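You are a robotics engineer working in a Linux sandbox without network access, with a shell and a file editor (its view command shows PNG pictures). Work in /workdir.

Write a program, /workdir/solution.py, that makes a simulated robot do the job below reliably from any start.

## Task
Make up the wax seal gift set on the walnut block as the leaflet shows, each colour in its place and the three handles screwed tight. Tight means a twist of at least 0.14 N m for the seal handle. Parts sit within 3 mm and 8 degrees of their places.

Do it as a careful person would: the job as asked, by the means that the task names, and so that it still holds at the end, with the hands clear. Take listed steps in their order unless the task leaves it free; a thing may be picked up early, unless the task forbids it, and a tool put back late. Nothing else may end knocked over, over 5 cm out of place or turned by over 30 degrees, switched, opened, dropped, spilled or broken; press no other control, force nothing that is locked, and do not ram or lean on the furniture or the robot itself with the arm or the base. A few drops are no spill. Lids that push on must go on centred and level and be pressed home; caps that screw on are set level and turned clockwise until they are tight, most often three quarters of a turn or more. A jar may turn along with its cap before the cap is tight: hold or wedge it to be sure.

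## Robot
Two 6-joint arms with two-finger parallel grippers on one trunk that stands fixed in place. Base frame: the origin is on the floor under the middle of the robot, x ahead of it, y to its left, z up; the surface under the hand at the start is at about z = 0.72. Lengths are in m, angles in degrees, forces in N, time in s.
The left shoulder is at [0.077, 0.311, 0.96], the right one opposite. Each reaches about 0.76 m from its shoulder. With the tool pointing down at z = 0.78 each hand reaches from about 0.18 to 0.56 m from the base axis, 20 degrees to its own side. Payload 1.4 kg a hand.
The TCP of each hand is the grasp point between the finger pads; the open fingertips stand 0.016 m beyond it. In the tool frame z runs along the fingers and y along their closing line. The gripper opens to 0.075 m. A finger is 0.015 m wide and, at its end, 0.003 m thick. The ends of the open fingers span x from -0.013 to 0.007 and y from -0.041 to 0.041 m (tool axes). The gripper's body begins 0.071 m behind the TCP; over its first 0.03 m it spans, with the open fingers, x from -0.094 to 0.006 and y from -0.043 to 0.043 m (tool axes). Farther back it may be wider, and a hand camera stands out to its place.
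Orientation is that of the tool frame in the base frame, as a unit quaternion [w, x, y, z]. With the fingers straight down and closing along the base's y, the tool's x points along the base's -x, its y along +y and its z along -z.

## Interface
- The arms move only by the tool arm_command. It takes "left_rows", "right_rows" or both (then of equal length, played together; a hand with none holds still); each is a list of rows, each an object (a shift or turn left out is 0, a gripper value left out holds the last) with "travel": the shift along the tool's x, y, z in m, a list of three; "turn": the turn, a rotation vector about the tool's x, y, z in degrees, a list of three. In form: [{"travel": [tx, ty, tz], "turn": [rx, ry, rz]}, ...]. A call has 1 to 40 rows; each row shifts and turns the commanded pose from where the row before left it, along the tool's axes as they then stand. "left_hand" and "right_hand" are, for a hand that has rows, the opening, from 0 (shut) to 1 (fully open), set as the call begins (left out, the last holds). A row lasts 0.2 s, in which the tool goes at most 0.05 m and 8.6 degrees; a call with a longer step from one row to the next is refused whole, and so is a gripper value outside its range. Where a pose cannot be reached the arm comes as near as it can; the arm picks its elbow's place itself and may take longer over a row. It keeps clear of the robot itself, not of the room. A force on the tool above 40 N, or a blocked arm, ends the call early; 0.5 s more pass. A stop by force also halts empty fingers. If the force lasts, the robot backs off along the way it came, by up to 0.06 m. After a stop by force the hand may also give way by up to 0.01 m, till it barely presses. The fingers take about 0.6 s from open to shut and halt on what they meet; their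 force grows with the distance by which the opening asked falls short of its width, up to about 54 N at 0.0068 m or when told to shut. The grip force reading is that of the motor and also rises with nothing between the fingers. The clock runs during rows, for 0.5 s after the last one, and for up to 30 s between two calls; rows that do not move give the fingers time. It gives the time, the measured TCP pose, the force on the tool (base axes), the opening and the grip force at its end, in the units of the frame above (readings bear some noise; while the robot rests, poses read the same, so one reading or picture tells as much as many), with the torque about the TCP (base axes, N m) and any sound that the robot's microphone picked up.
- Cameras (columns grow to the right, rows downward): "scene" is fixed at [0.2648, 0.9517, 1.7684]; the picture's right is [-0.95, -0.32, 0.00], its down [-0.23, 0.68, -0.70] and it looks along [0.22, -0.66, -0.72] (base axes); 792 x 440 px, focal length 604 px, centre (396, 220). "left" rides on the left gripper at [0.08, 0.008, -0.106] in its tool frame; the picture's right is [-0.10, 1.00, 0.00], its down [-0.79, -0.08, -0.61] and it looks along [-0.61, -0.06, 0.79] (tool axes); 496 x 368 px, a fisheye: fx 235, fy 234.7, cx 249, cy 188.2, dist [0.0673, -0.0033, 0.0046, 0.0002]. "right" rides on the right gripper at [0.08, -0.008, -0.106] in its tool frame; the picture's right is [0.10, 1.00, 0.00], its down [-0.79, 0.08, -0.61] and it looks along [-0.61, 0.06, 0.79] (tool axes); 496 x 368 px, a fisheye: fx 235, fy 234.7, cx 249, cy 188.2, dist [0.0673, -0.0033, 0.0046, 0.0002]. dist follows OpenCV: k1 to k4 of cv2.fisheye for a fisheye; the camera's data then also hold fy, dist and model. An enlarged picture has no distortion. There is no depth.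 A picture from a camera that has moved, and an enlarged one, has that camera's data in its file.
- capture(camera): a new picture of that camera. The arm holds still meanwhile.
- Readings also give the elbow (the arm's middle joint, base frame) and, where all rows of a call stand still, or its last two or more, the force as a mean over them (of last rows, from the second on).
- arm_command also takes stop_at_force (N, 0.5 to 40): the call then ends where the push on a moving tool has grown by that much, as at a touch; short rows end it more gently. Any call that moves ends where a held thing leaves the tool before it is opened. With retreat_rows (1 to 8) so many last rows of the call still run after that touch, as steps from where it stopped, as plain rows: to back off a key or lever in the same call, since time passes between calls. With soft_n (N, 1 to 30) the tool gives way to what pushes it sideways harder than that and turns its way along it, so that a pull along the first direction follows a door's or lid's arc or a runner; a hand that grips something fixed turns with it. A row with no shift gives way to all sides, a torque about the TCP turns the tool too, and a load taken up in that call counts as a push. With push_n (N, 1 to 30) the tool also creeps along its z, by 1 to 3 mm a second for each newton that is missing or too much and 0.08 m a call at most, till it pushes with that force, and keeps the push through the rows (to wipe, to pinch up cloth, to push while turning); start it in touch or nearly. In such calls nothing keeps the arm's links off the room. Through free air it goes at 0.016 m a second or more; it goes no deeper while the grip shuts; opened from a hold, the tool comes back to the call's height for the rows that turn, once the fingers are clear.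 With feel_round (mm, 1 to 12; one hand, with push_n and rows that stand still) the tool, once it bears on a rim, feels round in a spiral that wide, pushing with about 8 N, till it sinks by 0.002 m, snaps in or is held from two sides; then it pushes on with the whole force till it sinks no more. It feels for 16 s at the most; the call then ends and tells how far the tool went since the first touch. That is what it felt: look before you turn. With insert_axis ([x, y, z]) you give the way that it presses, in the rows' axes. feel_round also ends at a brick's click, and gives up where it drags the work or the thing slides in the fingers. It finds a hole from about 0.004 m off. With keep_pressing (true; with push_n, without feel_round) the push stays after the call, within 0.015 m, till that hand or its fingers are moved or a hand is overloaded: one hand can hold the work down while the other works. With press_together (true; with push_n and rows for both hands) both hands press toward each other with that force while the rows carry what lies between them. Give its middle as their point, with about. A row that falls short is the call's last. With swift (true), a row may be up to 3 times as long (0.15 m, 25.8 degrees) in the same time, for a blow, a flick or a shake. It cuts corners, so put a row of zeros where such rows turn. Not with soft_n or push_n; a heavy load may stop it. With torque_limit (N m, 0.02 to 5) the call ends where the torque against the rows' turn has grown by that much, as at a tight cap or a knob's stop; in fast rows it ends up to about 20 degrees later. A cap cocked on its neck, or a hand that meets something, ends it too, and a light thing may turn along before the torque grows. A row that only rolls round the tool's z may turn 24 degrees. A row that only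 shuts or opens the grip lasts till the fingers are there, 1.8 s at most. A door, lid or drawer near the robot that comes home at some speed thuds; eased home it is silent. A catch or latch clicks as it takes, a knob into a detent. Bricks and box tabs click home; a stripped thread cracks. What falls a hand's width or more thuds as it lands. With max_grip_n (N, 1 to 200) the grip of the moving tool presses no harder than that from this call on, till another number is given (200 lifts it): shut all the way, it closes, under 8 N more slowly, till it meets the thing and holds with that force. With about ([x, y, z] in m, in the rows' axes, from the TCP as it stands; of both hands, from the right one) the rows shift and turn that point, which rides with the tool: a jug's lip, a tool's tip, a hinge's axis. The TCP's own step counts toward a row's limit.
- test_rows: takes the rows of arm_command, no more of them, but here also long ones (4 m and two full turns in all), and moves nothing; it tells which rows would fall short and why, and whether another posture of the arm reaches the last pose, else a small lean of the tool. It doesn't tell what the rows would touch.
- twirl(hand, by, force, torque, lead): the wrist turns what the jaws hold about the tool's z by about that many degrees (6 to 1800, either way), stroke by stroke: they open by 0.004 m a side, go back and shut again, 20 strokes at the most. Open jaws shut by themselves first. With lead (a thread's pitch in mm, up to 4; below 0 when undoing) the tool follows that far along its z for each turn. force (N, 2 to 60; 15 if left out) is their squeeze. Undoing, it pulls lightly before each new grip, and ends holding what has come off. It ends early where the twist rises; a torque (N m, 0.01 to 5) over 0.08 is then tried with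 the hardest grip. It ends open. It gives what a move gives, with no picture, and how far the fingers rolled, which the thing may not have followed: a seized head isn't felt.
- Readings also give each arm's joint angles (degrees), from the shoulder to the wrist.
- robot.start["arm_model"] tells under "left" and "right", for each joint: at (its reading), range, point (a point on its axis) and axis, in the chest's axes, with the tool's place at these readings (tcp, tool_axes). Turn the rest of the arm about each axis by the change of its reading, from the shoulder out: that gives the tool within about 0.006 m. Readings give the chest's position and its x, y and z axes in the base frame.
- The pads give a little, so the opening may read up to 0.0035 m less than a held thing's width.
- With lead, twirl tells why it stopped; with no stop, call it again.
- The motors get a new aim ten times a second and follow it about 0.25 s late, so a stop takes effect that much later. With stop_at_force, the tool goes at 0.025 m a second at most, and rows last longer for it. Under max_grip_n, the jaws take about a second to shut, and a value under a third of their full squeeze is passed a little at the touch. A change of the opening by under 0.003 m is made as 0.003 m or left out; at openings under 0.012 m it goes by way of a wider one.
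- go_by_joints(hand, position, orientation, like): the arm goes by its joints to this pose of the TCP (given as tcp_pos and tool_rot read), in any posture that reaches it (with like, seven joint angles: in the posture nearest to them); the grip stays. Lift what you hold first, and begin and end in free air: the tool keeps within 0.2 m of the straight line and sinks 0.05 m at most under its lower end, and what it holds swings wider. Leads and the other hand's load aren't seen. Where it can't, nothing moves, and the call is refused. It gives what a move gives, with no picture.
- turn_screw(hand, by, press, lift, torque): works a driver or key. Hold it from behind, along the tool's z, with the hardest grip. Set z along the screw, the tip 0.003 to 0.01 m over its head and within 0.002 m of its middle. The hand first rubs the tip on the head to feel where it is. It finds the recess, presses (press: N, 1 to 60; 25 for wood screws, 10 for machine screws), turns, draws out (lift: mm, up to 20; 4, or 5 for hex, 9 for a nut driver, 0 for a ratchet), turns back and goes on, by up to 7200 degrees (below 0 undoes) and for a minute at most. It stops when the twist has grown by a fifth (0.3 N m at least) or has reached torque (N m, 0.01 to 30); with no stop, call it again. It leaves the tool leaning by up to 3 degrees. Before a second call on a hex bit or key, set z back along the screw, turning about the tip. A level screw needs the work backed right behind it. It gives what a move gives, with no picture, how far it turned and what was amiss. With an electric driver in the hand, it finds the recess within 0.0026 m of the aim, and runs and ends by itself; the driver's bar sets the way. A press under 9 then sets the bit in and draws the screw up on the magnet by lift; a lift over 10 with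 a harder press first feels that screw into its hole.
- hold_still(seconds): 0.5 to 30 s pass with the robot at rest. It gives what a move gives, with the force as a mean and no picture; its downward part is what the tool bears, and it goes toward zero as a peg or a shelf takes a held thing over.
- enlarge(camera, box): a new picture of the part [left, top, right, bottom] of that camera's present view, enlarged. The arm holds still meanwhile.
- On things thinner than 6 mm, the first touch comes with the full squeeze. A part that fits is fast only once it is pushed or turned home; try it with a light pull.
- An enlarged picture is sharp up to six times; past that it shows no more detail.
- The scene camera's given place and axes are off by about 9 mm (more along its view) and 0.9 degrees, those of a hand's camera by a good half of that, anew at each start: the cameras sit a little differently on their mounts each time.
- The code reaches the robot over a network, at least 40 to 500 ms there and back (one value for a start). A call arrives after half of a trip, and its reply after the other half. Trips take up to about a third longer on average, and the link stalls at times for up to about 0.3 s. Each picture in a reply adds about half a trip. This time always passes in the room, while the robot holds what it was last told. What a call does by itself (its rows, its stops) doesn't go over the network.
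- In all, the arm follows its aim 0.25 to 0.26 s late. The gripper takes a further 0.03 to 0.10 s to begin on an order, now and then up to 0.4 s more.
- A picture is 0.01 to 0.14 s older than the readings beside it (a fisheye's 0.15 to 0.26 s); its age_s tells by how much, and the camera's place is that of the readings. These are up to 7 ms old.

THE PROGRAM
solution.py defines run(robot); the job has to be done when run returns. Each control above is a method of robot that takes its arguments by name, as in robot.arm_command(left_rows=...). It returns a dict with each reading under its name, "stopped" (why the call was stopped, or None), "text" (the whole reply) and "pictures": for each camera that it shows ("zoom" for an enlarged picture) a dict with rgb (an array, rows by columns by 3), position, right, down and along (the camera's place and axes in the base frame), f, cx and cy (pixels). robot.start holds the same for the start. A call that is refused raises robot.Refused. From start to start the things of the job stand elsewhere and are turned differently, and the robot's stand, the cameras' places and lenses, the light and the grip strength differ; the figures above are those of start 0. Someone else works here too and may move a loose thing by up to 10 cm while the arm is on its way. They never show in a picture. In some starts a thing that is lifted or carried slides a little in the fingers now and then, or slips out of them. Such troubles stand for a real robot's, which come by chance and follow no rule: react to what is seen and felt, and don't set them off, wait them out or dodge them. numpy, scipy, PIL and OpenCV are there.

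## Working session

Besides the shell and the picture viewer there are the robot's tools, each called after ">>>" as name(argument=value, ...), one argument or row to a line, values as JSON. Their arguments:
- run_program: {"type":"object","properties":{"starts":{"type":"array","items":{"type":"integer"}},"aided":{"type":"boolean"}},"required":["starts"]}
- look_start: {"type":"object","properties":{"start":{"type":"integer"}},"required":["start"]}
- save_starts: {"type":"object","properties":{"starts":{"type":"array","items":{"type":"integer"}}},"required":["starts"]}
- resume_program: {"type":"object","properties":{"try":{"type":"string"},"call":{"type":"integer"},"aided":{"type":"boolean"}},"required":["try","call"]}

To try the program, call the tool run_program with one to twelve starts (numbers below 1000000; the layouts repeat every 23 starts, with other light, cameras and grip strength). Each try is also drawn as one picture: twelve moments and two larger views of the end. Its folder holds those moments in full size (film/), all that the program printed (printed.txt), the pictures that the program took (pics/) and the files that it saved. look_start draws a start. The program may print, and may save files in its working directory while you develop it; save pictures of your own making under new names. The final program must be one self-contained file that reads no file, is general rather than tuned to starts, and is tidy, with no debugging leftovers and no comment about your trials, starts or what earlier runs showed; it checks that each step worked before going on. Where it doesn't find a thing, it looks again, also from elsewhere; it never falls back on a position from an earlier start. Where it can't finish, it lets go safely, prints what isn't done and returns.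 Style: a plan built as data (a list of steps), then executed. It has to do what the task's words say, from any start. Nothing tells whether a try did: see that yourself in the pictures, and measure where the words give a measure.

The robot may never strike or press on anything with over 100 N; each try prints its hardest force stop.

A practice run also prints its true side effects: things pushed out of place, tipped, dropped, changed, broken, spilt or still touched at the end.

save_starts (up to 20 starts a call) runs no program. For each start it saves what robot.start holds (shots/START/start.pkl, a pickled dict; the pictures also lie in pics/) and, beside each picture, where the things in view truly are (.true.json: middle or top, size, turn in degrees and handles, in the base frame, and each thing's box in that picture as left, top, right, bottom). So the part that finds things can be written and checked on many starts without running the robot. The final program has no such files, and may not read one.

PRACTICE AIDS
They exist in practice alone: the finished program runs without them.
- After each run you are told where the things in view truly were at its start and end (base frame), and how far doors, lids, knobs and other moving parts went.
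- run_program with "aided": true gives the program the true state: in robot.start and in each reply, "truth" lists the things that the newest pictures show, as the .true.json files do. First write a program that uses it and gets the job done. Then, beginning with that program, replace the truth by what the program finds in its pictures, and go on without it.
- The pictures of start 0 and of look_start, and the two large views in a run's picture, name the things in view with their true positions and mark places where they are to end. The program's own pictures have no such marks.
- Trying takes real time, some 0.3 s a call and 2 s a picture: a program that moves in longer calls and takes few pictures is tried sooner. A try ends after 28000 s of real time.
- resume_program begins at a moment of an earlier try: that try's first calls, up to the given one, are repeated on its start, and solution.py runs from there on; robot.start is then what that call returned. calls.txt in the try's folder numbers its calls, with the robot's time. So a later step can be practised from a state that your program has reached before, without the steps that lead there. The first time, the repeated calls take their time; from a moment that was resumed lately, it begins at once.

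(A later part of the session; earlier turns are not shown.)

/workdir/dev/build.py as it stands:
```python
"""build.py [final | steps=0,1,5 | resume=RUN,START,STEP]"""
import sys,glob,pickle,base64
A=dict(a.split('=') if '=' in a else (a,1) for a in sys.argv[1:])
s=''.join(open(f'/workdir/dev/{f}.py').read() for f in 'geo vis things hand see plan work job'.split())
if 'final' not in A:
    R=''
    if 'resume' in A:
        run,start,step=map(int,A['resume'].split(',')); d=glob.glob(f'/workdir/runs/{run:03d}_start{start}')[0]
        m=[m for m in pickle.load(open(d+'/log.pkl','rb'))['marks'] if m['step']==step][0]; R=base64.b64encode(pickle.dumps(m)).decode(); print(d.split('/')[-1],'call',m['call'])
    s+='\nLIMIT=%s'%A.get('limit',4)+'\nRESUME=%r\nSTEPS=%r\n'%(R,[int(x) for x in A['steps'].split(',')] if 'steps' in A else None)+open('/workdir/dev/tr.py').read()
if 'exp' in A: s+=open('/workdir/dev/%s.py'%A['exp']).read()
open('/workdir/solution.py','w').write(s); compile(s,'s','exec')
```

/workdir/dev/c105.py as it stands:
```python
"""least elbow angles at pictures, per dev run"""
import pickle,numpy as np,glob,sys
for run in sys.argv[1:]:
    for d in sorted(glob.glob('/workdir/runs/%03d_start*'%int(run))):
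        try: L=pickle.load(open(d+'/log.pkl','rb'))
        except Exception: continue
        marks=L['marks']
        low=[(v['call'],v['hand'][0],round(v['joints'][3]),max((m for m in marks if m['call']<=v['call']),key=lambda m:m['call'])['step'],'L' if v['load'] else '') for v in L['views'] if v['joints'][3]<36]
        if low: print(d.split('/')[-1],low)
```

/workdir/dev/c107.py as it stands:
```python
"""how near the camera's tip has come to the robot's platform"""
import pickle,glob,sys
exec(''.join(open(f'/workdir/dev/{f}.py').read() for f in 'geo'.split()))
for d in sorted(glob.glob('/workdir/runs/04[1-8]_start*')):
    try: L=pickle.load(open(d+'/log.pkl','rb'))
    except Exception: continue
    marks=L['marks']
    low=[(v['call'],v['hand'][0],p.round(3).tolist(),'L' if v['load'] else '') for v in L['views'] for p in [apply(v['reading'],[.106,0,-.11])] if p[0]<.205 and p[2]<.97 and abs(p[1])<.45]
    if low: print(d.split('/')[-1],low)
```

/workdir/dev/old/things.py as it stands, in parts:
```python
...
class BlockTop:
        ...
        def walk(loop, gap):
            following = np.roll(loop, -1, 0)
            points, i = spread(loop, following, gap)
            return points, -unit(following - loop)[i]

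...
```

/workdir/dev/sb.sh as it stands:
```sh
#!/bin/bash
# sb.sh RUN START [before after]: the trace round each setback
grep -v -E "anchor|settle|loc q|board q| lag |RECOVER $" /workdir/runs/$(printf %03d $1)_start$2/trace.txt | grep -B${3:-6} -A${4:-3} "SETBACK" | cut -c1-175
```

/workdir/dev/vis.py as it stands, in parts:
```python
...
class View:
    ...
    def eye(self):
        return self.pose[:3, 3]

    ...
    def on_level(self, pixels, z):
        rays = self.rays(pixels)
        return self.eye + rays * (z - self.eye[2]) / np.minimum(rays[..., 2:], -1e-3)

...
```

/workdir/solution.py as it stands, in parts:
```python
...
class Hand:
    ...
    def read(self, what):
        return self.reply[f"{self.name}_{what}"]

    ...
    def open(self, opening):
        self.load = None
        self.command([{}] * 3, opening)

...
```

>>> run_program(
  starts=[228,230,214,239,240,242,245,247,256,260],
  aided=true,
)

```text
start 228: the program ran to its end; ended at 1469 s after 873 calls; force stops 0; side effects: none; picture: runs/050_start228/film.png
truly, at the start (base frame, m): square seal die middle [0.379, -0.146, 0.736], turned -85.0 degrees; hexagonal seal die middle [0.645, -0.264, 0.738], turned -84.0 degrees; triangular seal die middle [0.509, -0.373, 0.741], turned 92.0 degrees; sealing wax stick middle [0.377, 0.215, 0.734], turned 123.0 degrees; sealing wax stick middle [0.418, 0.313, 0.727], turned 89.0 degrees; sealing wax stick middle [0.549, 0.169, 0.736], turned 7.0 degrees; sealing wax stick middle [0.384, -0.054, 0.734], turned -25.0 degrees; tea light middle [0.38, 0.026, 0.733], turned -3.0 degrees; seal handle middle [0.336, -0.343, 0.732], turned -10.0 degrees; seal handle middle [0.531, -0.251, 0.744], turned -119.0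 degrees; seal handle middle [0.632, -0.118, 0.743], turned -54.0 degrees; walnut gift block middle [0.515, -0.075, 0.738], turned -90.0 degrees; seal set kit board middle [0.515, -0.075, 0.732], turned -90.0 degrees
truly, at the end (base frame, m): square seal die middle [0.552, -0.114, 0.753], turned 177.0 degrees; hexagonal seal die middle [0.552, -0.174, 0.753], turned 85.0 degrees; triangular seal die middle [0.482, -0.118, 0.753], turned 148.0 degrees; sealing wax stick middle [0.515, 0.031, 0.748], turned 90.0 degrees; sealing wax stick middle [0.516, 0.0, 0.748], turned 90.0 degrees; sealing wax stick middle [0.517, -0.029, 0.748], turned 90.0 degrees; sealing wax stick middle [0.517, -0.06, 0.748], turned -90.0 degrees; tea light middle [0.481, -0.173, 0.749], turned -38.0 degrees; seal handle middle [0.552, -0.114, 0.795], turned -176.0 degrees; seal handle middle [0.552, -0.174, 0.795], turned -149.0 degrees; seal handle middle [0.484, -0.114, 0.795], turned -83.0 degrees; round stamp middle [0.46, -0.77, 0.736], turned -90.0 degrees; folded blue t-shirt middle [0.29, -0.847, 0.751], turned -89.0 degrees
truly, parts that move: embossing roller carrier plate slides from 0 (shut) to 250 (open) mm: 0 at the start, 0 to 0 on the way, 0 at the end
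Setback on the way to the square die in the square pocket: the fingers have missed the square die

start 230: the program ran to its end; ended at 1677 s after 952 calls; force stops 0; side effects: none; picture: runs/050_start230/film.png
truly, at the start (base frame, m): square seal die middle [0.613, -0.254, 0.741], turned 72.0 degrees; hexagonal seal die middle [0.413, -0.155, 0.741], turned 159.0 degrees; triangular seal die middle [0.627, -0.07, 0.741], turned -99.0 degrees; sealing wax stick middle [0.577, 0.241, 0.736], turned 92.0 degrees; sealing wax stick middle [0.608, 0.33, 0.736], turned 32.0 degrees; sealing wax stick middle [0.516, 0.423, 0.726], turned -143.0 degrees; sealing wax stick middle [0.456, 0.225, 0.736], turned -112.0 degrees; tea light middle [0.399, 0.154, 0.737], turned -70.0 degrees; seal handle middle [0.459, -0.295, 0.741], turned -10.0 degrees; seal handle middle [0.646, -0.311, 0.736], turned 4.0 degrees; seal handle middle [0.503, -0.213, 0.743], turned -177.0 degrees; folded blue t-shirt middle [0.29, -0.747, 0.751], turned -89.0 degrees; round stamp middle [0.46, -0.67, 0.736], turned -90.0 degrees; folded blue t-shirt middle [0.294, -0.754, 0.73], turned -91.0 degrees; walnut gift block middle [0.515, 0.025, 0.738], turned -90.0 degrees; seal set kit board middle [0.515, 0.025, 0.732], turned -90.0 degrees
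truly, at the end (base frame, m): square seal die middle [0.553, -0.016, 0.753], turned 87.0 degrees; hexagonal seal die middle [0.553, -0.076, 0.753], turned 85.0 degrees; triangular seal die middle [0.49, -0.016, 0.753], turned -92.0 degrees; sealing wax stick middle [0.517, 0.129, 0.748], turned 90.0 degrees; sealing wax stick middle [0.518, 0.1, 0.748], turned 90.0 degrees; sealing wax stick middle [0.518, 0.069, 0.748], turned 90.0 degrees; sealing wax stick middle [0.517, 0.039, 0.748], turned -90.0 degrees; tea light middle [0.481, -0.074, 0.749], turned -64.0 degrees; seal handle middle [0.553, -0.016, 0.795], turned 161.0 degrees; seal handle middle [0.553, -0.076, 0.795], turned -121.0 degrees; seal handle middle [0.485, -0.016, 0.795], turned 180.0 degrees; round stamp middle [0.46, -0.67, 0.736], turned -90.0 degrees; folded blue t-shirt middle [0.29, -0.747, 0.751], turned -89.0 degrees; folded blue t-shirt middle [0.294, -0.754, 0.73], turned -91.0 degrees
Setback on the way to the blue stick in slot 3: the fingers have missed the blue stick

start 214: the program ran to its end; ended at 1721 s after 934 calls; force stops 0; side effects: none; picture: runs/050_start214/film.png
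truly, at the start (base frame, m): square seal die middle [0.388, -0.412, 0.732], turned 141.0 degrees; hexagonal seal die middle [0.514, -0.41, 0.737], turned -96.0 degrees; triangular seal die middle [0.442, -0.383, 0.741], turned 69.0 degrees; sealing wax stick middle [0.436, 0.245, 0.736], turned 50.0 degrees; sealing wax stick middle [0.378, 0.114, 0.726], turned 1.0 degrees; sealing wax stick middle [0.447, 0.354, 0.735], turned 36.0 degrees; sealing wax stick middle [0.396, -0.032, 0.736], turned 150.0 degrees; tea light middle [0.603, 0.331, 0.737], turned 147.0 degrees; seal handle middle [0.638, -0.282, 0.738], turned 88.0 degrees; seal handle middle [0.645, -0.118, 0.736], turned 19.0 degrees; seal handle middle [0.561, -0.452, 0.732], turned -160.0 degrees; walnut gift block middle [0.515, -0.025, 0.738], turned -90.0 degrees; seal set kit board middle [0.515, -0.025, 0.732], turned -90.0 degrees
truly, at the end (base frame, m): square seal die middle [0.551, -0.065, 0.753], turned -93.0 degrees; hexagonal seal die middle [0.551, -0.125, 0.753], turned -35.0 degrees; triangular seal die middle [0.48, -0.068, 0.753], turned 148.0 degrees; sealing wax stick middle [0.515, 0.08, 0.748], turned 89.0 degrees; sealing wax stick middle [0.517, 0.051, 0.748], turned 90.0 degrees; sealing wax stick middle [0.517, 0.021, 0.748], turned 90.0 degrees; sealing wax stick middle [0.516, -0.009, 0.748], turned 89.0 degrees; tea light middle [0.479, -0.122, 0.749], turned 115.0 degrees; seal handle middle [0.551, -0.065, 0.795], turned 174.0 degrees; seal handle middle [0.551, -0.125, 0.795], turned 174.0 degrees; seal handle middle [0.483, -0.064, 0.795], turned -45.0 degrees; round stamp middle [0.46, -0.72, 0.736], turned -90.0 degrees; folded blue t-shirt middle [0.29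, -0.797, 0.751], turned -89.0 degrees; folded blue t-shirt middle [0.294, -0.804, 0.73], turned -91.0 degrees

start 239: the program ran to its end; ended at 1900 s after 1027 calls; force stops 0; side effects: none; picture: runs/050_start239/film.png
truly, at the start (base frame, m): square seal die middle [0.613, -0.263, 0.741], turned 133.0 degrees; hexagonal seal die middle [0.428, -0.148, 0.741], turned -24.0 degrees; triangular seal die middle [0.371, 0.122, 0.732], turned 66.0 degrees; sealing wax stick middle [0.53, 0.33, 0.736], turned -92.0 degrees; sealing wax stick middle [0.382, 0.199, 0.734], turned 32.0 degrees; sealing wax stick middle [0.375, 0.401, 0.726], turned 40.0 degrees; sealing wax stick middle [0.467, 0.392, 0.736], turned 145.0 degrees; tea light middle [0.56, 0.375, 0.737], turned -84.0 degrees; seal handle middle [0.503, -0.245, 0.743], turned -175.0 degrees; seal handle middle [0.488, -0.156, 0.741], turned -23.0 degrees; seal handle middle [0.737, -0.053, 0.732], turned 7.0 degrees; round stamp middle [0.46, -0.67, 0.736], turned -90.0 degrees; folded blue t-shirt middle [0.29, -0.747, 0.751], turned -89.0 degrees; folded blue t-shirt middle [0.294, -0.754, 0.73], turned -91.0 degrees; walnut gift block middle [0.515, 0.025, 0.738], turned -90.0 degrees; seal set kit board middle [0.515, 0.025, 0.732], turned -90.0 degrees
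truly, at the end (base frame, m): square seal die middle [0.553, -0.016, 0.753], turned 87.0 degrees; hexagonal seal die middle [0.553, -0.076, 0.753], turned -94.0 degrees; triangular seal die middle [0.482, -0.02, 0.753], turned 148.0 degrees; sealing wax stick middle [0.518, 0.13, 0.748], turned -91.0 degrees; sealing wax stick middle [0.516, 0.099, 0.748], turned 90.0 degrees; sealing wax stick middle [0.518, 0.069, 0.748], turned -90.0 degrees; sealing wax stick middle [0.518, 0.04, 0.748], turned 90.0 degrees; tea light middle [0.482, -0.074, 0.749], turned -144.0 degrees; seal handle middle [0.553, -0.016, 0.795], turned -99.0 degrees; seal handle middle [0.553, -0.076, 0.795], turned -9.0 degrees; seal handle middle [0.485, -0.016, 0.795], turned 25.0 degrees; folded blue t-shirt middle [0.29, -0.747, 0.751], turned -89.0 degrees; round stamp middle [0.46, -0.67, 0.736], turned -90.0 degrees; folded blue t-shirt middle [0.294, -0.754, 0.73], turned -91.0 degrees
Setback on the way to the handles within easy reach: there is no way to grip the yellow handle

start 240: the program ran to its end; ended at 1609 s after 949 calls; force stops 0; side effects: none; picture: runs/050_start240/film.png
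truly, at the start (base frame, m): square seal die middle [0.397, -0.039, 0.741], turned 130.0 degrees; hexagonal seal die middle [0.378, -0.215, 0.732], turned 137.0 degrees; triangular seal die middle [0.447, -0.245, 0.741], turned -139.0 degrees; sealing wax stick middle [0.465, 0.415, 0.736], turned -85.0 degrees; sealing wax stick middle [0.494, 0.328, 0.736], turned -104.0 degrees; sealing wax stick middle [0.381, 0.345, 0.734], turned 67.0 degrees; sealing wax stick middle [0.375, 0.219, 0.734], turned -105.0 degrees; tea light middle [0.507, 0.493, 0.737], turned -117.0 degrees; seal handle middle [0.588, -0.309, 0.732], turned 123.0 degrees; seal handle middle [0.714, -0.033, 0.732], turned -99.0 degrees; seal handle middle [0.387, 0.081, 0.736], turned 143.0 degrees; folded blue t-shirt middle [0.29, -0.647, 0.751], turned -89.0 degrees; round stamp middle [0.46, -0.57, 0.736], turned -90.0 degrees; folded blue t-shirt middle [0.294, -0.654, 0.73], turned -91.0 degrees; walnut gift block middle [0.515, 0.125, 0.738], turned -90.0 degrees; seal set kit board middle [0.515, 0.125, 0.732], turned -90.0 degrees
truly, at the end (base frame, m): square seal die middle [0.552, 0.084, 0.753], turned 177.0 degrees; hexagonal seal die middle [0.552, 0.024, 0.753], turned 85.0 degrees; triangular seal die middle [0.489, 0.084, 0.753], turned -92.0 degrees; sealing wax stick middle [0.517, 0.229, 0.748], turned -90.0 degrees; sealing wax stick middle [0.517, 0.2, 0.748], turned -90.0 degrees; sealing wax stick middle [0.517, 0.17, 0.748], turned 90.0 degrees; sealing wax stick middle [0.517, 0.14, 0.748], turned -90.0 degrees; tea light middle [0.48, 0.027, 0.749], turned 164.0 degrees; seal handle middle [0.552, 0.084, 0.795], turned 130.0 degrees; seal handle middle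 [0.552, 0.024, 0.795], turned -10.0 degrees; seal handle middle [0.484, 0.084, 0.795], turned 105.0 degrees; folded blue t-shirt middle [0.29, -0.647, 0.751], turned -89.0 degrees; folded blue t-shirt middle [0.294, -0.654, 0.73], turned -91.0 degrees; round stamp middle [0.46, -0.57, 0.736], turned -90.0 degrees; walnut gift block middle [0.516, 0.124, 0.738], turned -90.0 degrees

start 242: the program ran to its end; ended at 1901 s after 901 calls; force stops 0; side effects: none; picture: runs/050_start242/film.png
truly, at the start (base frame, m): square seal die middle [0.368, -0.011, 0.732], turned 105.0 degrees; hexagonal seal die middle [0.48, -0.206, 0.741], turned 106.0 degrees; triangular seal die middle [0.39, -0.306, 0.732], turned -17.0 degrees; sealing wax stick middle [0.432, 0.284, 0.736], turned -173.0 degrees; sealing wax stick middle [0.555, 0.347, 0.736], turned 179.0 degrees; sealing wax stick middle [0.429, 0.438, 0.736], turned -149.0 degrees; sealing wax stick middle [0.587, 0.429, 0.736], turned 94.0 degrees; tea light middle [0.402, 0.169, 0.737], turned -120.0 degrees; seal handle middle [0.526, -0.257, 0.743], turned -150.0 degrees; seal handle middle [0.514, -0.394, 0.732], turned -64.0 degrees; seal handle middle [0.473, -0.094, 0.741], turned -114.0 degrees; round stamp middle [0.46, -0.62, 0.736], turned -90.0 degrees; folded blue t-shirt middle [0.29, -0.697, 0.751], turned -89.0 degrees; folded blue t-shirt middle [0.294, -0.704, 0.73], turned -91.0 degrees
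truly, at the end (base frame, m): square seal die middle [0.553, 0.035, 0.753], turned 177.0 degrees; hexagonal seal die middle [0.553, -0.025, 0.753], turned 85.0 degrees; triangular seal die middle [0.482, 0.03, 0.753], turned 148.0 degrees; sealing wax stick middle [0.517, 0.179, 0.748], turned -90.0 degrees; sealing wax stick middle [0.517, 0.15, 0.748], turned 90.0 degrees; sealing wax stick middle [0.517, 0.12, 0.748], turned -90.0 degrees; sealing wax stick middle [0.516, 0.089, 0.748], turned 90.0 degrees; tea light middle [0.481, -0.024, 0.749], turned -128.0 degrees; seal handle middle [0.553, 0.035, 0.795], turned -112.0 degrees; seal handle middle [0.553, -0.025, 0.795], turned -110.0 degrees; seal handle middle [0.485, 0.035, 0.795], turned -65.0 degrees; round stamp middle [0.46, -0.62, 0.736], turned -90.0 degrees; folded blue t-shirt middle [0.29, -0.697, 0.751], turned -89.0 degrees; folded blue t-shirt middle [0.294, -0.704, 0.73], turned -91.0 degrees

start 245: the program ran to its end; ended at 1847 s after 947 calls; force stops 0; side effects: none; picture: runs/050_start245/film.png
truly, at the start (base frame, m): square seal die middle [0.651, -0.201, 0.732], turned -79.0 degrees; hexagonal seal die middle [0.439, -0.05, 0.741], turned 39.0 degrees; triangular seal die middle [0.389, -0.139, 0.74], turned -37.0 degrees; sealing wax stick middle [0.587, 0.35, 0.736], turned 99.0 degrees; sealing wax stick middle [0.419, 0.311, 0.736], turned -110.0 degrees; sealing wax stick middle [0.454, 0.409, 0.736], turned 162.0 degrees; sealing wax stick middle [0.561, 0.293, 0.736], turned 71.0 degrees; tea light middle [0.55, 0.472, 0.737], turned -107.0 degrees; seal handle middle [0.649, -0.013, 0.738], turned 22.0 degrees; seal handle middle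 [0.59, -0.126, 0.743], turned 55.0 degrees; seal handle middle [0.273, -0.262, 0.732], turned -169.0 degrees; walnut gift block middle [0.515, 0.125, 0.738], turned -90.0 degrees; seal set kit board middle [0.515, 0.125, 0.732], turned -90.0 degrees
truly, at the end (base frame, m): square seal die middle [0.553, 0.086, 0.753], turned -3.0 degrees; hexagonal seal die middle [0.553, 0.026, 0.753], turned -34.0 degrees; triangular seal die middle [0.49, 0.086, 0.753], turned -92.0 degrees; sealing wax stick middle [0.517, 0.23, 0.748], turned 90.0 degrees; sealing wax stick middle [0.516, 0.2, 0.748], turned -90.0 degrees; sealing wax stick middle [0.518, 0.171, 0.748], turned 90.0 degrees; sealing wax stick middle [0.516, 0.141, 0.748], turned 90.0 degrees; tea light middle [0.48, 0.029, 0.749], turned 172.0 degrees; seal handle middle [0.553, 0.086, 0.795], turned -87.0 degrees; seal handle middle [0.553, 0.026, 0.795], turned -115.0 degrees; seal handle middle [0.485, 0.086, 0.795], turned 72.0 degrees; round stamp middle [0.46, -0.57, 0.736], turned -90.0 degrees; folded blue t-shirt middle [0.29, -0.647, 0.751], turned -89.0 degrees; folded blue t-shirt middle [0.294, -0.654, 0.73], turned -91.0 degrees; walnut gift block middle [0.517, 0.126, 0.738], turned -90.0 degrees

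start 247: the program ran to its end; ended at 1546 s after 857 calls; force stops 0; side effects: none; picture: runs/050_start247/film.png
truly, at the start (base frame, m): square seal die middle [0.403, -0.121, 0.741], turned 28.0 degrees; hexagonal seal die middle [0.381, -0.298, 0.732], turned -17.0 degrees; triangular seal die middle [0.458, -0.315, 0.732], turned 100.0 degrees; sealing wax stick middle [0.43, 0.366, 0.736], turned -130.0 degrees; sealing wax stick middle [0.383, 0.151, 0.734], turned 149.0 degrees; sealing wax stick middle [0.508, 0.462, 0.733], turned 132.0 degrees; sealing wax stick middle [0.377, 0.463, 0.727], turned -85.0 degrees; tea light middle [0.611, 0.392, 0.737], turned 40.0 degrees; seal handle middle [0.292, -0.17, 0.732], turned 151.0 degrees; seal handle middle [0.484, -0.187, 0.741], turned -158.0 degrees; seal handle middle [0.655, -0.222, 0.732], turned 87.0 degrees; walnut gift block middle [0.515, 0.075, 0.738], turned -90.0 degrees; seal set kit board middle [0.515, 0.075, 0.732], turned -90.0 degrees
truly, at the end (base frame, m): square seal die middle [0.552, 0.035, 0.753], turned -3.0 degrees; hexagonal seal die middle [0.552, -0.025, 0.753], turned 85.0 degrees; triangular seal die middle [0.489, 0.035, 0.753], turned -92.0 degrees; sealing wax stick middle [0.516, 0.18, 0.748], turned -90.0 degrees; sealing wax stick middle [0.517, 0.15, 0.748], turned -90.0 degrees; sealing wax stick middle [0.517, 0.12, 0.748], turned 90.0 degrees; sealing wax stick middle [0.517, 0.09, 0.748], turned -90.0 degrees; tea light middle [0.479, -0.023, 0.749], turned -49.0 degrees; seal handle middle [0.552, 0.035, 0.795], turned 64.0 degrees; seal handle middle [0.552, -0.025, 0.795], turned -135.0 degrees; seal handle middle [0.484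, 0.035, 0.795], turned 130.0 degrees; round stamp middle [0.46, -0.62, 0.736], turned -90.0 degrees; folded blue t-shirt middle [0.29, -0.697, 0.751], turned -89.0 degrees; folded blue t-shirt middle [0.294, -0.704, 0.73], turned -91.0 degrees

start 256: the program ran to its end; ended at 1914 s after 1040 calls; force stops 0; side effects: none; picture: runs/050_start256/film.png
truly, at the start (base frame, m): square seal die middle [0.618, -0.188, 0.741], turned -130.0 degrees; hexagonal seal die middle [0.601, -0.094, 0.741], turned 22.0 degrees; triangular seal die middle [0.368, -0.106, 0.727], turned 95.0 degrees; sealing wax stick middle [0.469, 0.367, 0.736], turned -108.0 degrees; sealing wax stick middle [0.43, 0.508, 0.734], turned -180.0 degrees; sealing wax stick middle [0.384, 0.171, 0.726], turned 4.0 degrees; sealing wax stick middle [0.583, 0.437, 0.736], turned -166.0 degrees; tea light middle [0.561, 0.337, 0.737], turned 34.0 degrees; seal handle middle [0.394, -0.239, 0.739], turned -143.0 degrees; seal handle middle [0.48, -0.11, 0.741], turned -91.0 degrees; seal handle middle [0.66, 0.041, 0.734], turned -43.0 degrees; folded blue t-shirt middle [0.29, -0.647, 0.751], turned -89.0 degrees; round stamp middle [0.46, -0.57, 0.736], turned -90.0 degrees; folded blue t-shirt middle [0.294, -0.654, 0.73], turned -91.0 degrees; walnut gift block middle [0.515, 0.125, 0.738], turned -90.0 degrees; seal set kit board middle [0.515, 0.125, 0.732], turned -90.0 degrees
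truly, at the end (base frame, m): square seal die middle [0.552, 0.086, 0.753], turned -93.0 degrees; hexagonal seal die middle [0.552, 0.026, 0.753], turned 25.0 degrees; triangular seal die middle [0.482, 0.082, 0.753], turned 148.0 degrees; sealing wax stick middle [0.517, 0.231, 0.748], turned -90.0 degrees; sealing wax stick middle [0.517, 0.201, 0.748], turned 90.0 degrees; sealing wax stick middle [0.517, 0.171, 0.748], turned 90.0 degrees; sealing wax stick middle [0.517, 0.141, 0.748], turned -90.0 degrees; tea light middle [0.481, 0.027, 0.749], turned -22.0 degrees; seal handle middle [0.552, 0.086, 0.795], turned -128.0 degrees; seal handle middle [0.552, 0.026, 0.795], turned -88.0 degrees; seal handle middle [0.484, 0.086, 0.795], turned -145.0 degrees; folded blue t-shirt middle [0.29, -0.647, 0.751], turned -89.0 degrees; round stamp middle [0.46, -0.57, 0.736], turned -90.0 degrees; folded blue t-shirt middle [0.294, -0.654, 0.73], turned -91.0 degrees
Setback on the way to the blue stick in slot 3: the left arm was stopped: stopped in row 1 (left hand): the held thing left the tool; the commanded pose is now the measured one

start 260: the program ran to its end; ended at 1891 s after 954 calls; force stops 0; side effects: none; picture: runs/050_start260/film.png
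truly, at the start (base frame, m): square seal die middle [0.388, -0.412, 0.732], turned 141.0 degrees; hexagonal seal die middle [0.514, -0.41, 0.737], turned -96.0 degrees; triangular seal die middle [0.442, -0.383, 0.741], turned 69.0 degrees; sealing wax stick middle [0.436, 0.245, 0.736], turned 50.0 degrees; sealing wax stick middle [0.378, 0.114, 0.726], turned 1.0 degrees; sealing wax stick middle [0.447, 0.354, 0.735], turned 36.0 degrees; sealing wax stick middle [0.396, -0.032, 0.736], turned 150.0 degrees; tea light middle [0.603, 0.331, 0.737], turned 147.0 degrees; seal handle middle [0.638, -0.282, 0.738], turned 88.0 degrees; seal handle middle [0.645, -0.118, 0.736], turned 19.0 degrees; seal handle middle [0.561, -0.452, 0.732], turned -160.0 degrees
truly, at the end (base frame, m): square seal die middle [0.552, -0.064, 0.753], turned -93.0 degrees; hexagonal seal die middle [0.552, -0.124, 0.753], turned -35.0 degrees; triangular seal die middle [0.482, -0.059, 0.753], turned 28.0 degrees; sealing wax stick middle [0.517, 0.081, 0.748], turned 90.0 degrees; sealing wax stick middle [0.516, 0.051, 0.748], turned 90.0 degrees; sealing wax stick middle [0.517, 0.022, 0.748], turned 90.0 degrees; sealing wax stick middle [0.517, -0.008, 0.748], turned 90.0 degrees; tea light middle [0.479, -0.122, 0.749], turned 139.0 degrees; seal handle middle [0.552, -0.064, 0.795], turned 167.0 degrees; seal handle middle [0.552, -0.124, 0.795], turned -142.0 degrees; seal handle middle [0.484, -0.064, 0.795], turned -46.0 degrees; round stamp middle [0.46, -0.72, 0.736], turned -90.0 degrees; folded blue t-shirt middle [0.29, -0.797, 0.751], turned -89.0 degrees; folded blue t-shirt middle [0.294, -0.804, 0.73], turned -91.0 degrees
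truly, parts that move: embossing roller carrier plate slides from 0 (shut) to 250 (open) mm: 0 at the start, 0 to 0 on the way, 0 at the end
Setback on the way to the green stick in slot 2: the fingers have missed the green stick
```

```bash
cd /workdir/dev; for s in 228 230 260; do echo == $s; ./sb.sh 50 $s | cut -c1-220; done; grep -H "out of reach" ../runs/050*/trace.txt | cut -c1-220; python3 c105.py 50; sed -i 's/04\[1-8\]/050/' c107.py; python3 c107.py
```

```text
== 228
222  336 STEP 8 the square die in the square pocket cpu 51
225  343    see square di 0.73 [-136  -70  -12] t24 TRUE[ 0 -1  0] t24
225  343  take right  cost 1.1 w8 open17 lean14 roll6 skew0 room19
228  348    see square di 0.66 [-136  -70  -11] t34 TRUE[ 0 -1 -1] t24
228  348  take right  cost -0.2 w8 open17 lean15 roll8 skew0 room19
233  355   shut w0.0 g37.7 F [-0.9, 0.6, 3.5]
233  355 SETBACK the fingers have missed the square die
236  359 STEP 8 the square die in the square pocket cpu 54
239  362    see square di 0.79 [-133  -71  -15] t1 TRUE[ 0  1 -1] t0
239  362  take right  cost 0.4 w8 open17 lean30 roll1 skew0 room29
== 230
125  204 STEP 4 the blue stick in slot 3 cpu 39
129  210    see blue stic 0.52 [  0 399 -20] t2 TRUE[ 1 -1 -2] t90
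129  210  take left  cost 0.0 w13 open27 lean13 roll1 skew0 room58
132  214    see blue stic 0.44 [ -5 400 -12] t8 TRUE[  6  -2 -10] t90
132  214  take left  cost -1.5 w13 open27 lean7 roll1 skew0 room48
137  222   shut w0.0 g42.0 F [2.2, 0.5, -0.5]
137  222 SETBACK the fingers have missed the blue stick
140  225 STEP 4 the blue stick in slot 3 cpu 40
143  228    see blue stic 0.51 [  0 399 -22] t85 TRUE[ 1 -1  0] t90
143  228  take left  cost 1.1 w15 open29 lean31 roll-5 skew0 room55
== 260
 97  188 STEP 3 the green stick in slot 2 cpu 36
101  194    see green sti 0.62 [-137  139  -20] t83 TRUE[ 0  0 -2] t90
101  194  take left  cost 2.9 w15 open29 lean7 roll-7 skew0 room22
105  202    see green sti 0.56 [-137  140  -20] t87 TRUE[ 0 -1 -2] t90
105  202  take left  cost 1.3 w15 open29 lean5 roll-3 skew0 room26
110  211   shut w0.5 g0.2 F [0.6, 0.3, 1.4]
110  211 SETBACK the fingers have missed the green stick
113  215 STEP 3 the green stick in slot 2 cpu 38
116  220    see green sti 0.74 [-130  139  -19] t81 TRUE[ 1  0 -3] t90
116  220  take left  cost 2.6 w15 open29 lean34 roll-9 skew0 room16
050_start214 [(129, 'l', [0.193, 0.245, 0.871], ''), (137, 'l', [0.191, 0.245, 0.865], 'L')]
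050_start230 [(178, 'l', [0.204, 0.352, 0.87], '')]
050_start239 [(162, 'l', [0.194, 0.24, 0.87], ''), (170, 'l', [0.198, 0.238, 0.868], 'L')]
050_start256 [(167, 'l', [0.197, 0.353, 0.848], 'L'), (180, 'l', [0.187, 0.244, 0.887], ''), (189, 'l', [0.184, 0.243, 0.873], 'L')]
050_start260 [(144, 'l', [0.201, 0.335, 0.869], ''), (152, 'l', [0.202, 0.336, 0.863], 'L')]
```

```bash
cd /workdir/dev; for s in 239 256; do echo == $s; ./sb.sh 50 $s | cut -c1-220; done; grep -h "RAKE\|DRAWN\|STEP 1[23]" ../runs/050_start239/trace.txt; cat sb.sh
```

```text
== 239
338  498    fit triangular die q0.66 at [-32.3 -39.8  -6.3] t1.0 moved [-0.2 -0.9  0. ] [-0.5  0.3  0.5] TRUE[-2 -4 -1] t0
338  498  sits triangular die True 0.8
338  498 STEP 12 the handles within easy reach cpu 68
341  501    see yellow ha 0.73 [227 -78 -16] t84
341  501  take left  cost inf w27 open49 lean66 roll-0 skew0 room-969
344  512    see yellow ha 0.86 [221 -78 -15] t82
344  512 SETBACK there is no way to grip the yellow handle
347  517 STEP 12 the handles within easy reach cpu 77
350  520    see yellow ha 0.75 [224 -75 -16] t83
350  520  RAKE left cost 14.3 n7 lean68 room4 at [224.5 -75.1 -16. ]
== 256
123  213 STEP 4 the blue stick in slot 3 cpu 37
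127  218    see blue stic 0.69 [-131   46  -19] t83 TRUE[ 0  0 -3] t90
127  218  take left  cost 1.7 w15 open29 lean19 roll-7 skew0 room26
130  225    see blue stic 0.72 [-131   46  -21] t90 TRUE[ 0  0 -1] t90
130  225  take left  cost 3.6 w15 open24 lean19 roll-12 skew12 room19
136  234   ! left F [-2.5 -1.1  7.6] stopped in row 1 (left hand): the held thing left the tool; the commanded pose is now the measured one stopped in row 1 (left hand): the h
136  234 SETBACK the left arm was stopped: stopped in row 1 (left hand): the held thing left the tool; the commanded pose is now the measured one
139  238 STEP 4 the blue stick in slot 3 cpu 38
142  244    see blue stic 0.65 [-128   47  -21] t90 TRUE[ 1 -1 -1] t90
142  244  take left  cost 5.1 w15 open24 lean12 roll-12 skew12 room22
338  498 STEP 12 the handles within easy reach cpu 68
347  517 STEP 12 the handles within easy reach cpu 77
350  520  RAKE left cost 14.3 n7 lean68 room4 at [224.5 -75.1 -16. ]
355  543  RAKE left cost 13.9 n5 lean68 room3 at [229.3 -80.7 -15.2]
359  556  DRAWN
365  571  RAKE left cost 12.2 n11 lean68 room4 at [212.  -72.  -14.1]
371  594  RAKE left cost 11.3 n10 lean68 room3 at [211.4 -75.2 -16. ]
376  610  DRAWN
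379  618  RAKE left cost 11.1 n11 lean56 room11 at [181.1 -63.1 -15.4]
382  632  RAKE left cost 9.2 n11 lean56 room17 at [178.9 -59.2 -16.2]
386  643  DRAWN
421  705 STEP 13 the teal handle tight on the square die cpu 112
#!/bin/bash
# sb.sh RUN START [before after]: the trace round each setback
grep -v -E "anchor|settle|loc q|board q| lag |RECOVER $" /workdir/runs/$(printf %03d $1)_start$2/trace.txt | grep -B${3:-6} -A${4:-3} "SETBACK" | cut -c1-175
```

```bash
cd /workdir/dev; python3 build.py final; sed -n '110,210p' geo.py; cat vis.py; python3 - <<'E'
import ast,collections
s=open('/workdir/solution.py').read(); t=ast.parse(s)
uses=collections.Counter()
for n in ast.walk(t):
    if isinstance(n,ast.Name) and isinstance(n.ctx,ast.Load): uses[n.id]+=1
    if isinstance(n,ast.Attribute) and isinstance(n.ctx,ast.Load): uses[n.attr]+=1
defs=set()
for n in ast.walk(t):
    if isinstance(n,(ast.FunctionDef,ast.ClassDef)): defs.add(n.name)
    if isinstance(n,ast.Name) and isinstance(n.ctx,ast.Store): defs.add(n.id)
    if isinstance(n,ast.Attribute) and isinstance(n.ctx,ast.Store): defs.add(n.attr)
    if isinstance(n,ast.alias): defs.add(n.asname or n.name)
print('unused',[d for d in defs if not uses[d]])
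for f in ast.walk(t):
    if isinstance(f,ast.FunctionDef):
        loads={n.id for n in ast.walk(f) if isinstance(n,ast.Name) and isinstance(n.ctx,ast.Load)}
        st={n.id for n in ast.walk(f) if isinstance(n,ast.Name) and isinstance(n.ctx,ast.Store)}|{a.arg for a in f.args.args}
        u=st-loads-{'_','self'}
        if u: print(f.name,u)
L=s.split('\n'); print(len(L),max(map(len,L)),sum(len(l)>130 for l in L)); print([l for l in L if 'print(' in l or 'open(' in l and 'hand' not in l])
E
```

```text
class Solid:
    """A convex body, whose square edges may be rounded."""

    def __init__(self, corners, rounding=0.0):
        hull, self.rounding = ConvexHull(corners), rounding
        self.corners = hull.points[hull.vertices]
        self.planes = hull.equations[np.unique(hull.equations.round(5) + 0.0, axis=0, return_index=True)[1]]
        face = np.repeat(np.arange(len(hull.simplices)), 3)
        k = np.tile(np.arange(3), len(hull.simplices))
        other = hull.neighbors[face, k]
        bend = (hull.equations[face, :3] * hull.equations[other, :3]).sum(1)
        keep = (face < other) & (bend < 0.9999)
        self.ends = [hull.points[hull.simplices[face, (k + i) % 3]][keep] for i in (1, 2)]
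        self.sides = hull.equations[face[keep]], hull.equations[other[keep]]
        self.sharp = bend[keep] < 0.6
        self.middle = self.corners.mean(0)
        self.radius = length(self.corners - self.middle).max()

    def distance(self, points):
        return (points @ self.planes[:, :3].T + self.planes[:, 3]).max(-1)

    def entry(self, eye, points):
        """How far from the eye to each point the line of sight enters the body (inf where it misses)."""
        start = self.planes @ np.r_[eye, 1]
        slope = (points - eye) @ self.planes[:, :3].T + 1e-12
        t = -start / slope
        enter, leave = np.where(slope < 0, t, 0).max(1), np.where(slope > 0, t, np.inf).min(1)
        return np.where(enter < leave, enter, np.inf)

    def edges(self, eye, gap):
        """Points on the edges that face the eye, their directions, and which of them lie on the outline."""
        first, second = (side @ np.r_[eye, 1] > 0 for side in self.sides)
        keep = (first != second) | (first & self.sharp)
        A, B = (end[keep] for end in self.ends)
        points, i = spread(A, B, gap * np.clip(length(B - A) / (30 * MM), 1, 3))
        along = unit(B - A)[i]
        along *= np.sign((np.cross(points - eye, along) * (self.middle - points)).sum(1))[:, None]
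        inward, outline = unit(np.cross(points - eye, along)), (first != second)[keep][i]
        cut = sum(abs((side[keep][i, :3] * inward).sum(1)) for side in self.sides) - 1
        return points + inward * (self.rounding * outline * cut)[:, None], along, outline


def prism(outline, low, high, rounding=0.0):
    return Solid(np.r_[ring(outline, low), ring(outline, high)] * MM, rounding * MM)


def lathe(*profile, sides=28):
    return Solid(np.concatenate([ring(polygon(sides, r), z) for z, r in profile]) * MM)


def box(low, high, rounding=0.0):
    return Solid(np.array(np.meshgrid(*zip(low, high))).reshape(3, -1).T * MM, rounding * MM)


class Shape:
    """A rigid thing made of convex bodies."""

    def __init__(self, *solids):
        self.solids = solids
        self.corners = np.concatenate([s.corners for s in solids])
        self.middle = np.r_[self.corners[:, :2].mean(0), (self.corners[:, 2].min() + self.corners[:, 2].max()) / 2]
        self.radius = length(self.corners - self.middle).max()

    @cached_property
    def surface(self):
        """Points a few millimetres apart all over the thing."""
        points = [self.corners]
        for solid in self.solids:
            steps = [np.linspace(a, b, int((b - a) / (3.5 * MM)) + 2) for a, b in zip(solid.corners.min(0), solid.corners.max(0))]
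            grid = np.array(list(product(*steps)))
            depth = grid @ solid.planes[:, :3].T + solid.planes[:, 3]
            onto = grid - solid.planes[depth.argmax(1), :3] * depth.max(1, keepdims=True)
            points.append(onto[(abs(depth.max(1)) < 2 * MM) & (solid.distance(onto) < 0.2 * MM)])
        return np.concatenate(points)

    def distance(self, points):
        return np.min([s.distance(points) for s in self.solids], 0)

    def entry(self, eye, points):
        return np.min([s.entry(eye, points) for s in self.solids], 0)

    def edges(self, eye, gap):
        """Visible edge points; along an outline the thing lies to the right in the picture."""
        found = []
        for solid in self.solids:
            points, along, outline = solid.edges(eye, gap)
            beside = points - 0.2 * MM * unit(np.cross(points - eye, along))
            entry = np.min([np.full(len(points), np.inf)]
                           + [s.entry(eye, beside) for s in self.solids if s is not solid], 0)
            keep = (entry > 1.005) & (np.isinf(entry) | (entry > 1.02) | ~outline)
            found.append((points[keep], along[keep], (outline & np.isinf(entry))[keep]))
        return [np.concatenate(x) for x in zip(*found)]


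def concealed(eye, points, things):
    """Which points lie behind one of the things, which are shapes at poses."""
    hidden = np.zeros(len(points), bool)
    for shape, T in things:
        back = inv(T)
        hidden |= shape.entry(apply(back, eye), apply(back, points)) < 0.99
    return hidden


# ---------------------------------------------------------------- pictures

GAMMA = 1.5
TONES = np.float32([[0.3, 2, 0], [0.5, -2, 1.5], [0.2, 0, -1.5]]) / GAMMA

# Where each colour lies in the plane of red over green and green over blue.
PALETTE = {
    "plain": [(0, 0.05), (0.3, 0.4), (0.55, 0.55), (0.62, 0.65), (0.65, 0.3), (1.0, 0.35), (-0.1, 0.15)],
    "red": [(2.1, 0.05), (1.65, 0.05), (1.7, 0.35)],
    "green": [(-1.1, 0.5), (-0.85, 0.45), (-0.58, 0.3), (-0.45, 0.62), (-0.1, 0.65)],
    "blue": [(-0.6, -0.72), (-0.35, -0.45), (-0.05, -0.48)],
    "purple": [(0.9, -0.85), (0.65, -0.6), (0.95, -0.58)],
    "teal": [(-1.25, 0), (-0.8, 0)],
    "pink": [(1.05, -0.17), (0.8, -0.1)],
    "gold": [(0.5, 1.55), (0.5, 1.1), (0.2, 0.95), (0.8, 1.3), (1.05, 1.9)],
}
IN_GLARE = {"red": "pink"}


@cache
def nearness(colour, faded):
    """A table over the colour plane: 1 where this colour is the nearest by far, 0 where another is.

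    A faded colour, as glare leaves it, has only to be told from the plain ones."""
    grid = np.dstack(np.meshgrid(*[np.arange(-2.5, 2.5, 0.05)] * 2))
    own, others = PALETTE[colour], [spot for name in PALETTE if name != colour for spot in PALETTE[name]]
    if faded:
        own, others = np.r_[own, np.array(own[:2]) * 0.5, np.array(own[:1]) * 0.3], PALETTE["plain"] + PALETTE["gold"]
    own, others = (length(grid[:, :, None] - np.array(spots)).min(2) for spots in (own, others))
    return np.clip(0.5 + 2 * (others - own), 0, 1).astype(np.float32)


def sample(image, pixels):
    grid = pixels.astype(np.float32).reshape(len(pixels), -1, 2)
    values = cv2.remap(image, grid, None, cv2.INTER_LINEAR, borderMode=cv2.BORDER_REPLICATE)
    return values.reshape(pixels.shape[:-1] + image.shape[2:])


class View:
    """An enlarged picture. tone holds log brightness, red over green and green over blue."""

    def __init__(self, picture, pose):
        self.rgb, self.pose, self.shows_block = picture["rgb"], pose, False
        self.f, self.centre = picture["f"], np.array([picture["cx"], picture["cy"]]) - 0.5
        self.light = cv2.GaussianBlur((self.rgb.astype(np.float32) + 15) ** GAMMA, (0, 0), 0.8)
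        self.tone = np.log(self.light) @ TONES
        self.outline = cache(self.outline)

    @property
    def eye(self):
        return self.pose[:3, 3]

    def likeness(self, colour, faded=False):
        bright = self.tone[..., 0]
        if colour == "pale":
            return np.clip(2 * (bright - np.percentile(bright, 25) - 0.15), 0, 1)
        if colour == "cork":
            return np.clip(3 * (self.tone[..., 1] + self.tone[..., 2] - 0.45), 0, 1)
        if colour == "white":
            tint = length(self.tone[..., 1:] - np.float32([0.1, 0.15]))
            return np.clip(5 * (bright - np.median(bright) - 0.15), 0, 1) * np.clip(2.7 - 9 * tint, 0, 1)
        like = sample(nearness(colour, faded and colour != "gold"), (self.tone[..., 1:] + 2.5) / 0.05)
        glare = (self.rgb[..., 1] > 225) * (self.tone[..., 1] < 0.15) * np.clip(0.5 + 2 * self.tone[..., 2], 0, 1)
        return np.maximum(like, glare) if colour == "gold" else like

    def outline(self, colour):
        """What lies inside the outline of a part of this colour, brass included; a tea light's cup has none of its own."""
        return None if colour == "white" else np.maximum(self.likeness(colour, faded=True), self.likeness("gold"))

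    def pixels(self, points):
        local = (points - self.eye) @ self.pose[:3, :3]
        return local[..., :2] / np.maximum(local[..., 2:], 1e-3) * self.f + self.centre

    def rays(self, pixels):
        flat = (np.asarray(pixels, float) - self.centre) / self.f
        return unit(np.concatenate([flat, np.ones_like(flat[..., :1])], -1) @ self.pose[:3, :3].T)

    def on_level(self, pixels, z):
        rays = self.rays(pixels)
        return self.eye + rays * (z - self.eye[2]) / np.minimum(rays[..., 2:], -1e-3)

    def shows(self, pixels, border=3):
        return ((pixels > border) & (pixels < np.array(self.rgb.shape[1::-1]) - 1 - border)).all(-1)

    def hidden(self, points, things):
        return concealed(self.eye, points, things)


def edge_marks(view, shape, T, likeness, blockers, span):
    """Looks across every visible edge of a shape for steps in the picture.

    It gives points on the edges, how their pixels go across as they move, and the places and weights of the steps."""
    gap = max(0.6 * MM, 5 * length(T[:3, 3] - view.eye) / view.f)
    points, along, outline = shape.edges(apply(inv(T), view.eye), gap)
    points, along = apply(T, points), along @ T[:3, :3].T
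    pixels = view.pixels(points)
    keep = view.shows(pixels)
    keep[keep] = ~view.hidden(points[keep], blockers)
    if keep.sum() < 12:
        return None
    points, along, outline, pixels = points[keep], along[keep], outline[keep], pixels[keep]
    tangent = unit(view.pixels(points + 1e-4 * along) - pixels)
    normal = tangent[:, ::-1] * [-1, 1]
    steps = np.arange(-np.ceil(span) - 4, np.ceil(span) + 5)
    line = pixels[:, None] + steps[:, None] * normal[:, None]
    light = np.mean([sample(view.light, line + k * tangent[:, None]) for k in (-2, 0, 2)], 0)
    change = length((light[:, 2:] - light[:, :-2]) / cv2.blur(light, (11, 1))[:, 1:-1] @ TONES)
    before, peak, after = change[:, 2:-4], change[:, 3:-3], change[:, 4:-2]
    place = steps[4:-4] + 0.5 * np.clip((before - after) / np.minimum(before - 2 * peak + after, -1e-6), -1, 1)
    weight = (peak >= before) * (peak > after) * peak ** 2 / (peak ** 2 + 0.07 ** 2) * (peak > 0.025)
    if likeness is not None:
        like = sample(likeness, line)
        inside, outside = like[:, 7:-1], like[:, 1:-7]
        weight = weight * np.where(outline[:, None], np.clip(0.2 + 0.3 * inside + inside - outside, 0.03, 1), 0.7)
    local = (points - view.eye) @ view.pose[:3, :3]
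    pull = np.c_[normal, -(normal * local[:, :2]).sum(1) / local[:, 2]] * view.f / local[:, 2:]
    return points, pull @ view.pose[:3, :3].T, place, weight


def met(place, weight):
    return (weight * np.exp(-0.5 * (place / 1.2) ** 2)).max(1)


def fit(view, shape, T, turns, shifts, blockers, likeness=None, span=12.0, expected=None, pivot=None):
    """Moves a shape till its edges lie on the picture's, and tells what share of them do.

    turns (degrees, about the pivot) and shifts (mm) tell how far it is likely to be from the expected pose:
    one number, one for each axis, or three directions as columns."""
    pivot = shift(shape.middle if pivot is None else pivot)
    expected = (T if expected is None else expected) @ pivot
    turns, shifts = (np.array(v) if np.ndim(v) == 2 else np.eye(3) * v for v in (turns, shifts))
    widths = [span * 0.6 ** i for i in range(12) if span * 0.6 ** i > 1.2] + [1.0, 0.8]
    for width in widths:
        marks = edge_marks(view, shape, T, likeness, blockers, 2.5 * width)
        if marks is None:
            return T, 0.0
        points, pull, place, weight = marks
        J = np.c_[np.cross(points - (T @ pivot)[:3, 3], pull) @ np.radians(turns), pull @ shifts * MM]
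        rotation, travel = offset(T @ pivot, expected)
        home = np.r_[inv(turns) @ rotation, inv(shifts) @ travel / MM]
        step = np.zeros(6)
        for _ in range(4):
            near = weight * np.exp(-0.5 * ((place - (J @ step)[:, None]) / width) ** 2)
            total = near.sum(1) + 1e-9
            trust = total / (total + 0.15) / (2.0 * width) ** 2
            target = (near * place).sum(1) / total
            step = np.linalg.solve(J.T @ (J * trust[:, None]) + np.eye(6), J.T @ (trust * target) + home)
        T = nudged(T @ pivot, turns @ step[:3], shifts @ step[3:] * MM) @ inv(pivot)
    return T, float(met(place - (J @ step)[:, None], weight).mean())
unused ['on_level', '_']
is_unclear {'sight', 'T'}
as_felt {'width'}
edges {'gap', 'eye'}
1976 135 6
['    def open(self, opening):', '        print(f"Setback on the way to {step.aim}: {trouble}")', '            print(f"Not done: {step.aim}")']
```

```bash
cd /workdir/dev; python3 - <<'E'
s=open('vis.py').read()
a='''    def on_level(self, pixels, z):
        rays = self.rays(pixels)
        return self.eye + rays * (z - self.eye[2]) / np.minimum(rays[..., 2:], -1e-3)

'''
assert s.count(a)==1; open('vis.py','w').write(s.replace(a,''))
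E
grep -n on_level geo.py vis.py things.py hand.py see.py plan.py work.py job.py tr.py; python3 build.py final; cp ../solution.py old/final051.py; mkdir -p old/v051; cp geo.py vis.py things.py hand.py see.py plan.py work.py job.py old/v051/; head -5 ../solution.py; tail -5 ../solution.py; OMP_NUM_THREADS=1 python3 c62.py | tail -3; ls ../runs | grep -o "start.*" | sort -u | sed 's/start//' | sort -n | awk '$1>=228' | tr '\n' ' '; df -h /workdir | tail -1
```

```text
from collections import Counter, namedtuple
from contextlib import suppress
from dataclasses import dataclass
from functools import cache, cached_property
from itertools import product
            if hand.anchors:
                bench.park(hand)
    for step in PLAN:
        if step not in done:
            print(f"Not done: {step.aim}")
20
the teal handle stays out of reach
68
228 229 230 231 232 233 234 235 236 237 238 239 240 242 245 247 256 260 /dev/vda        252G   11G   71G  13% /
```

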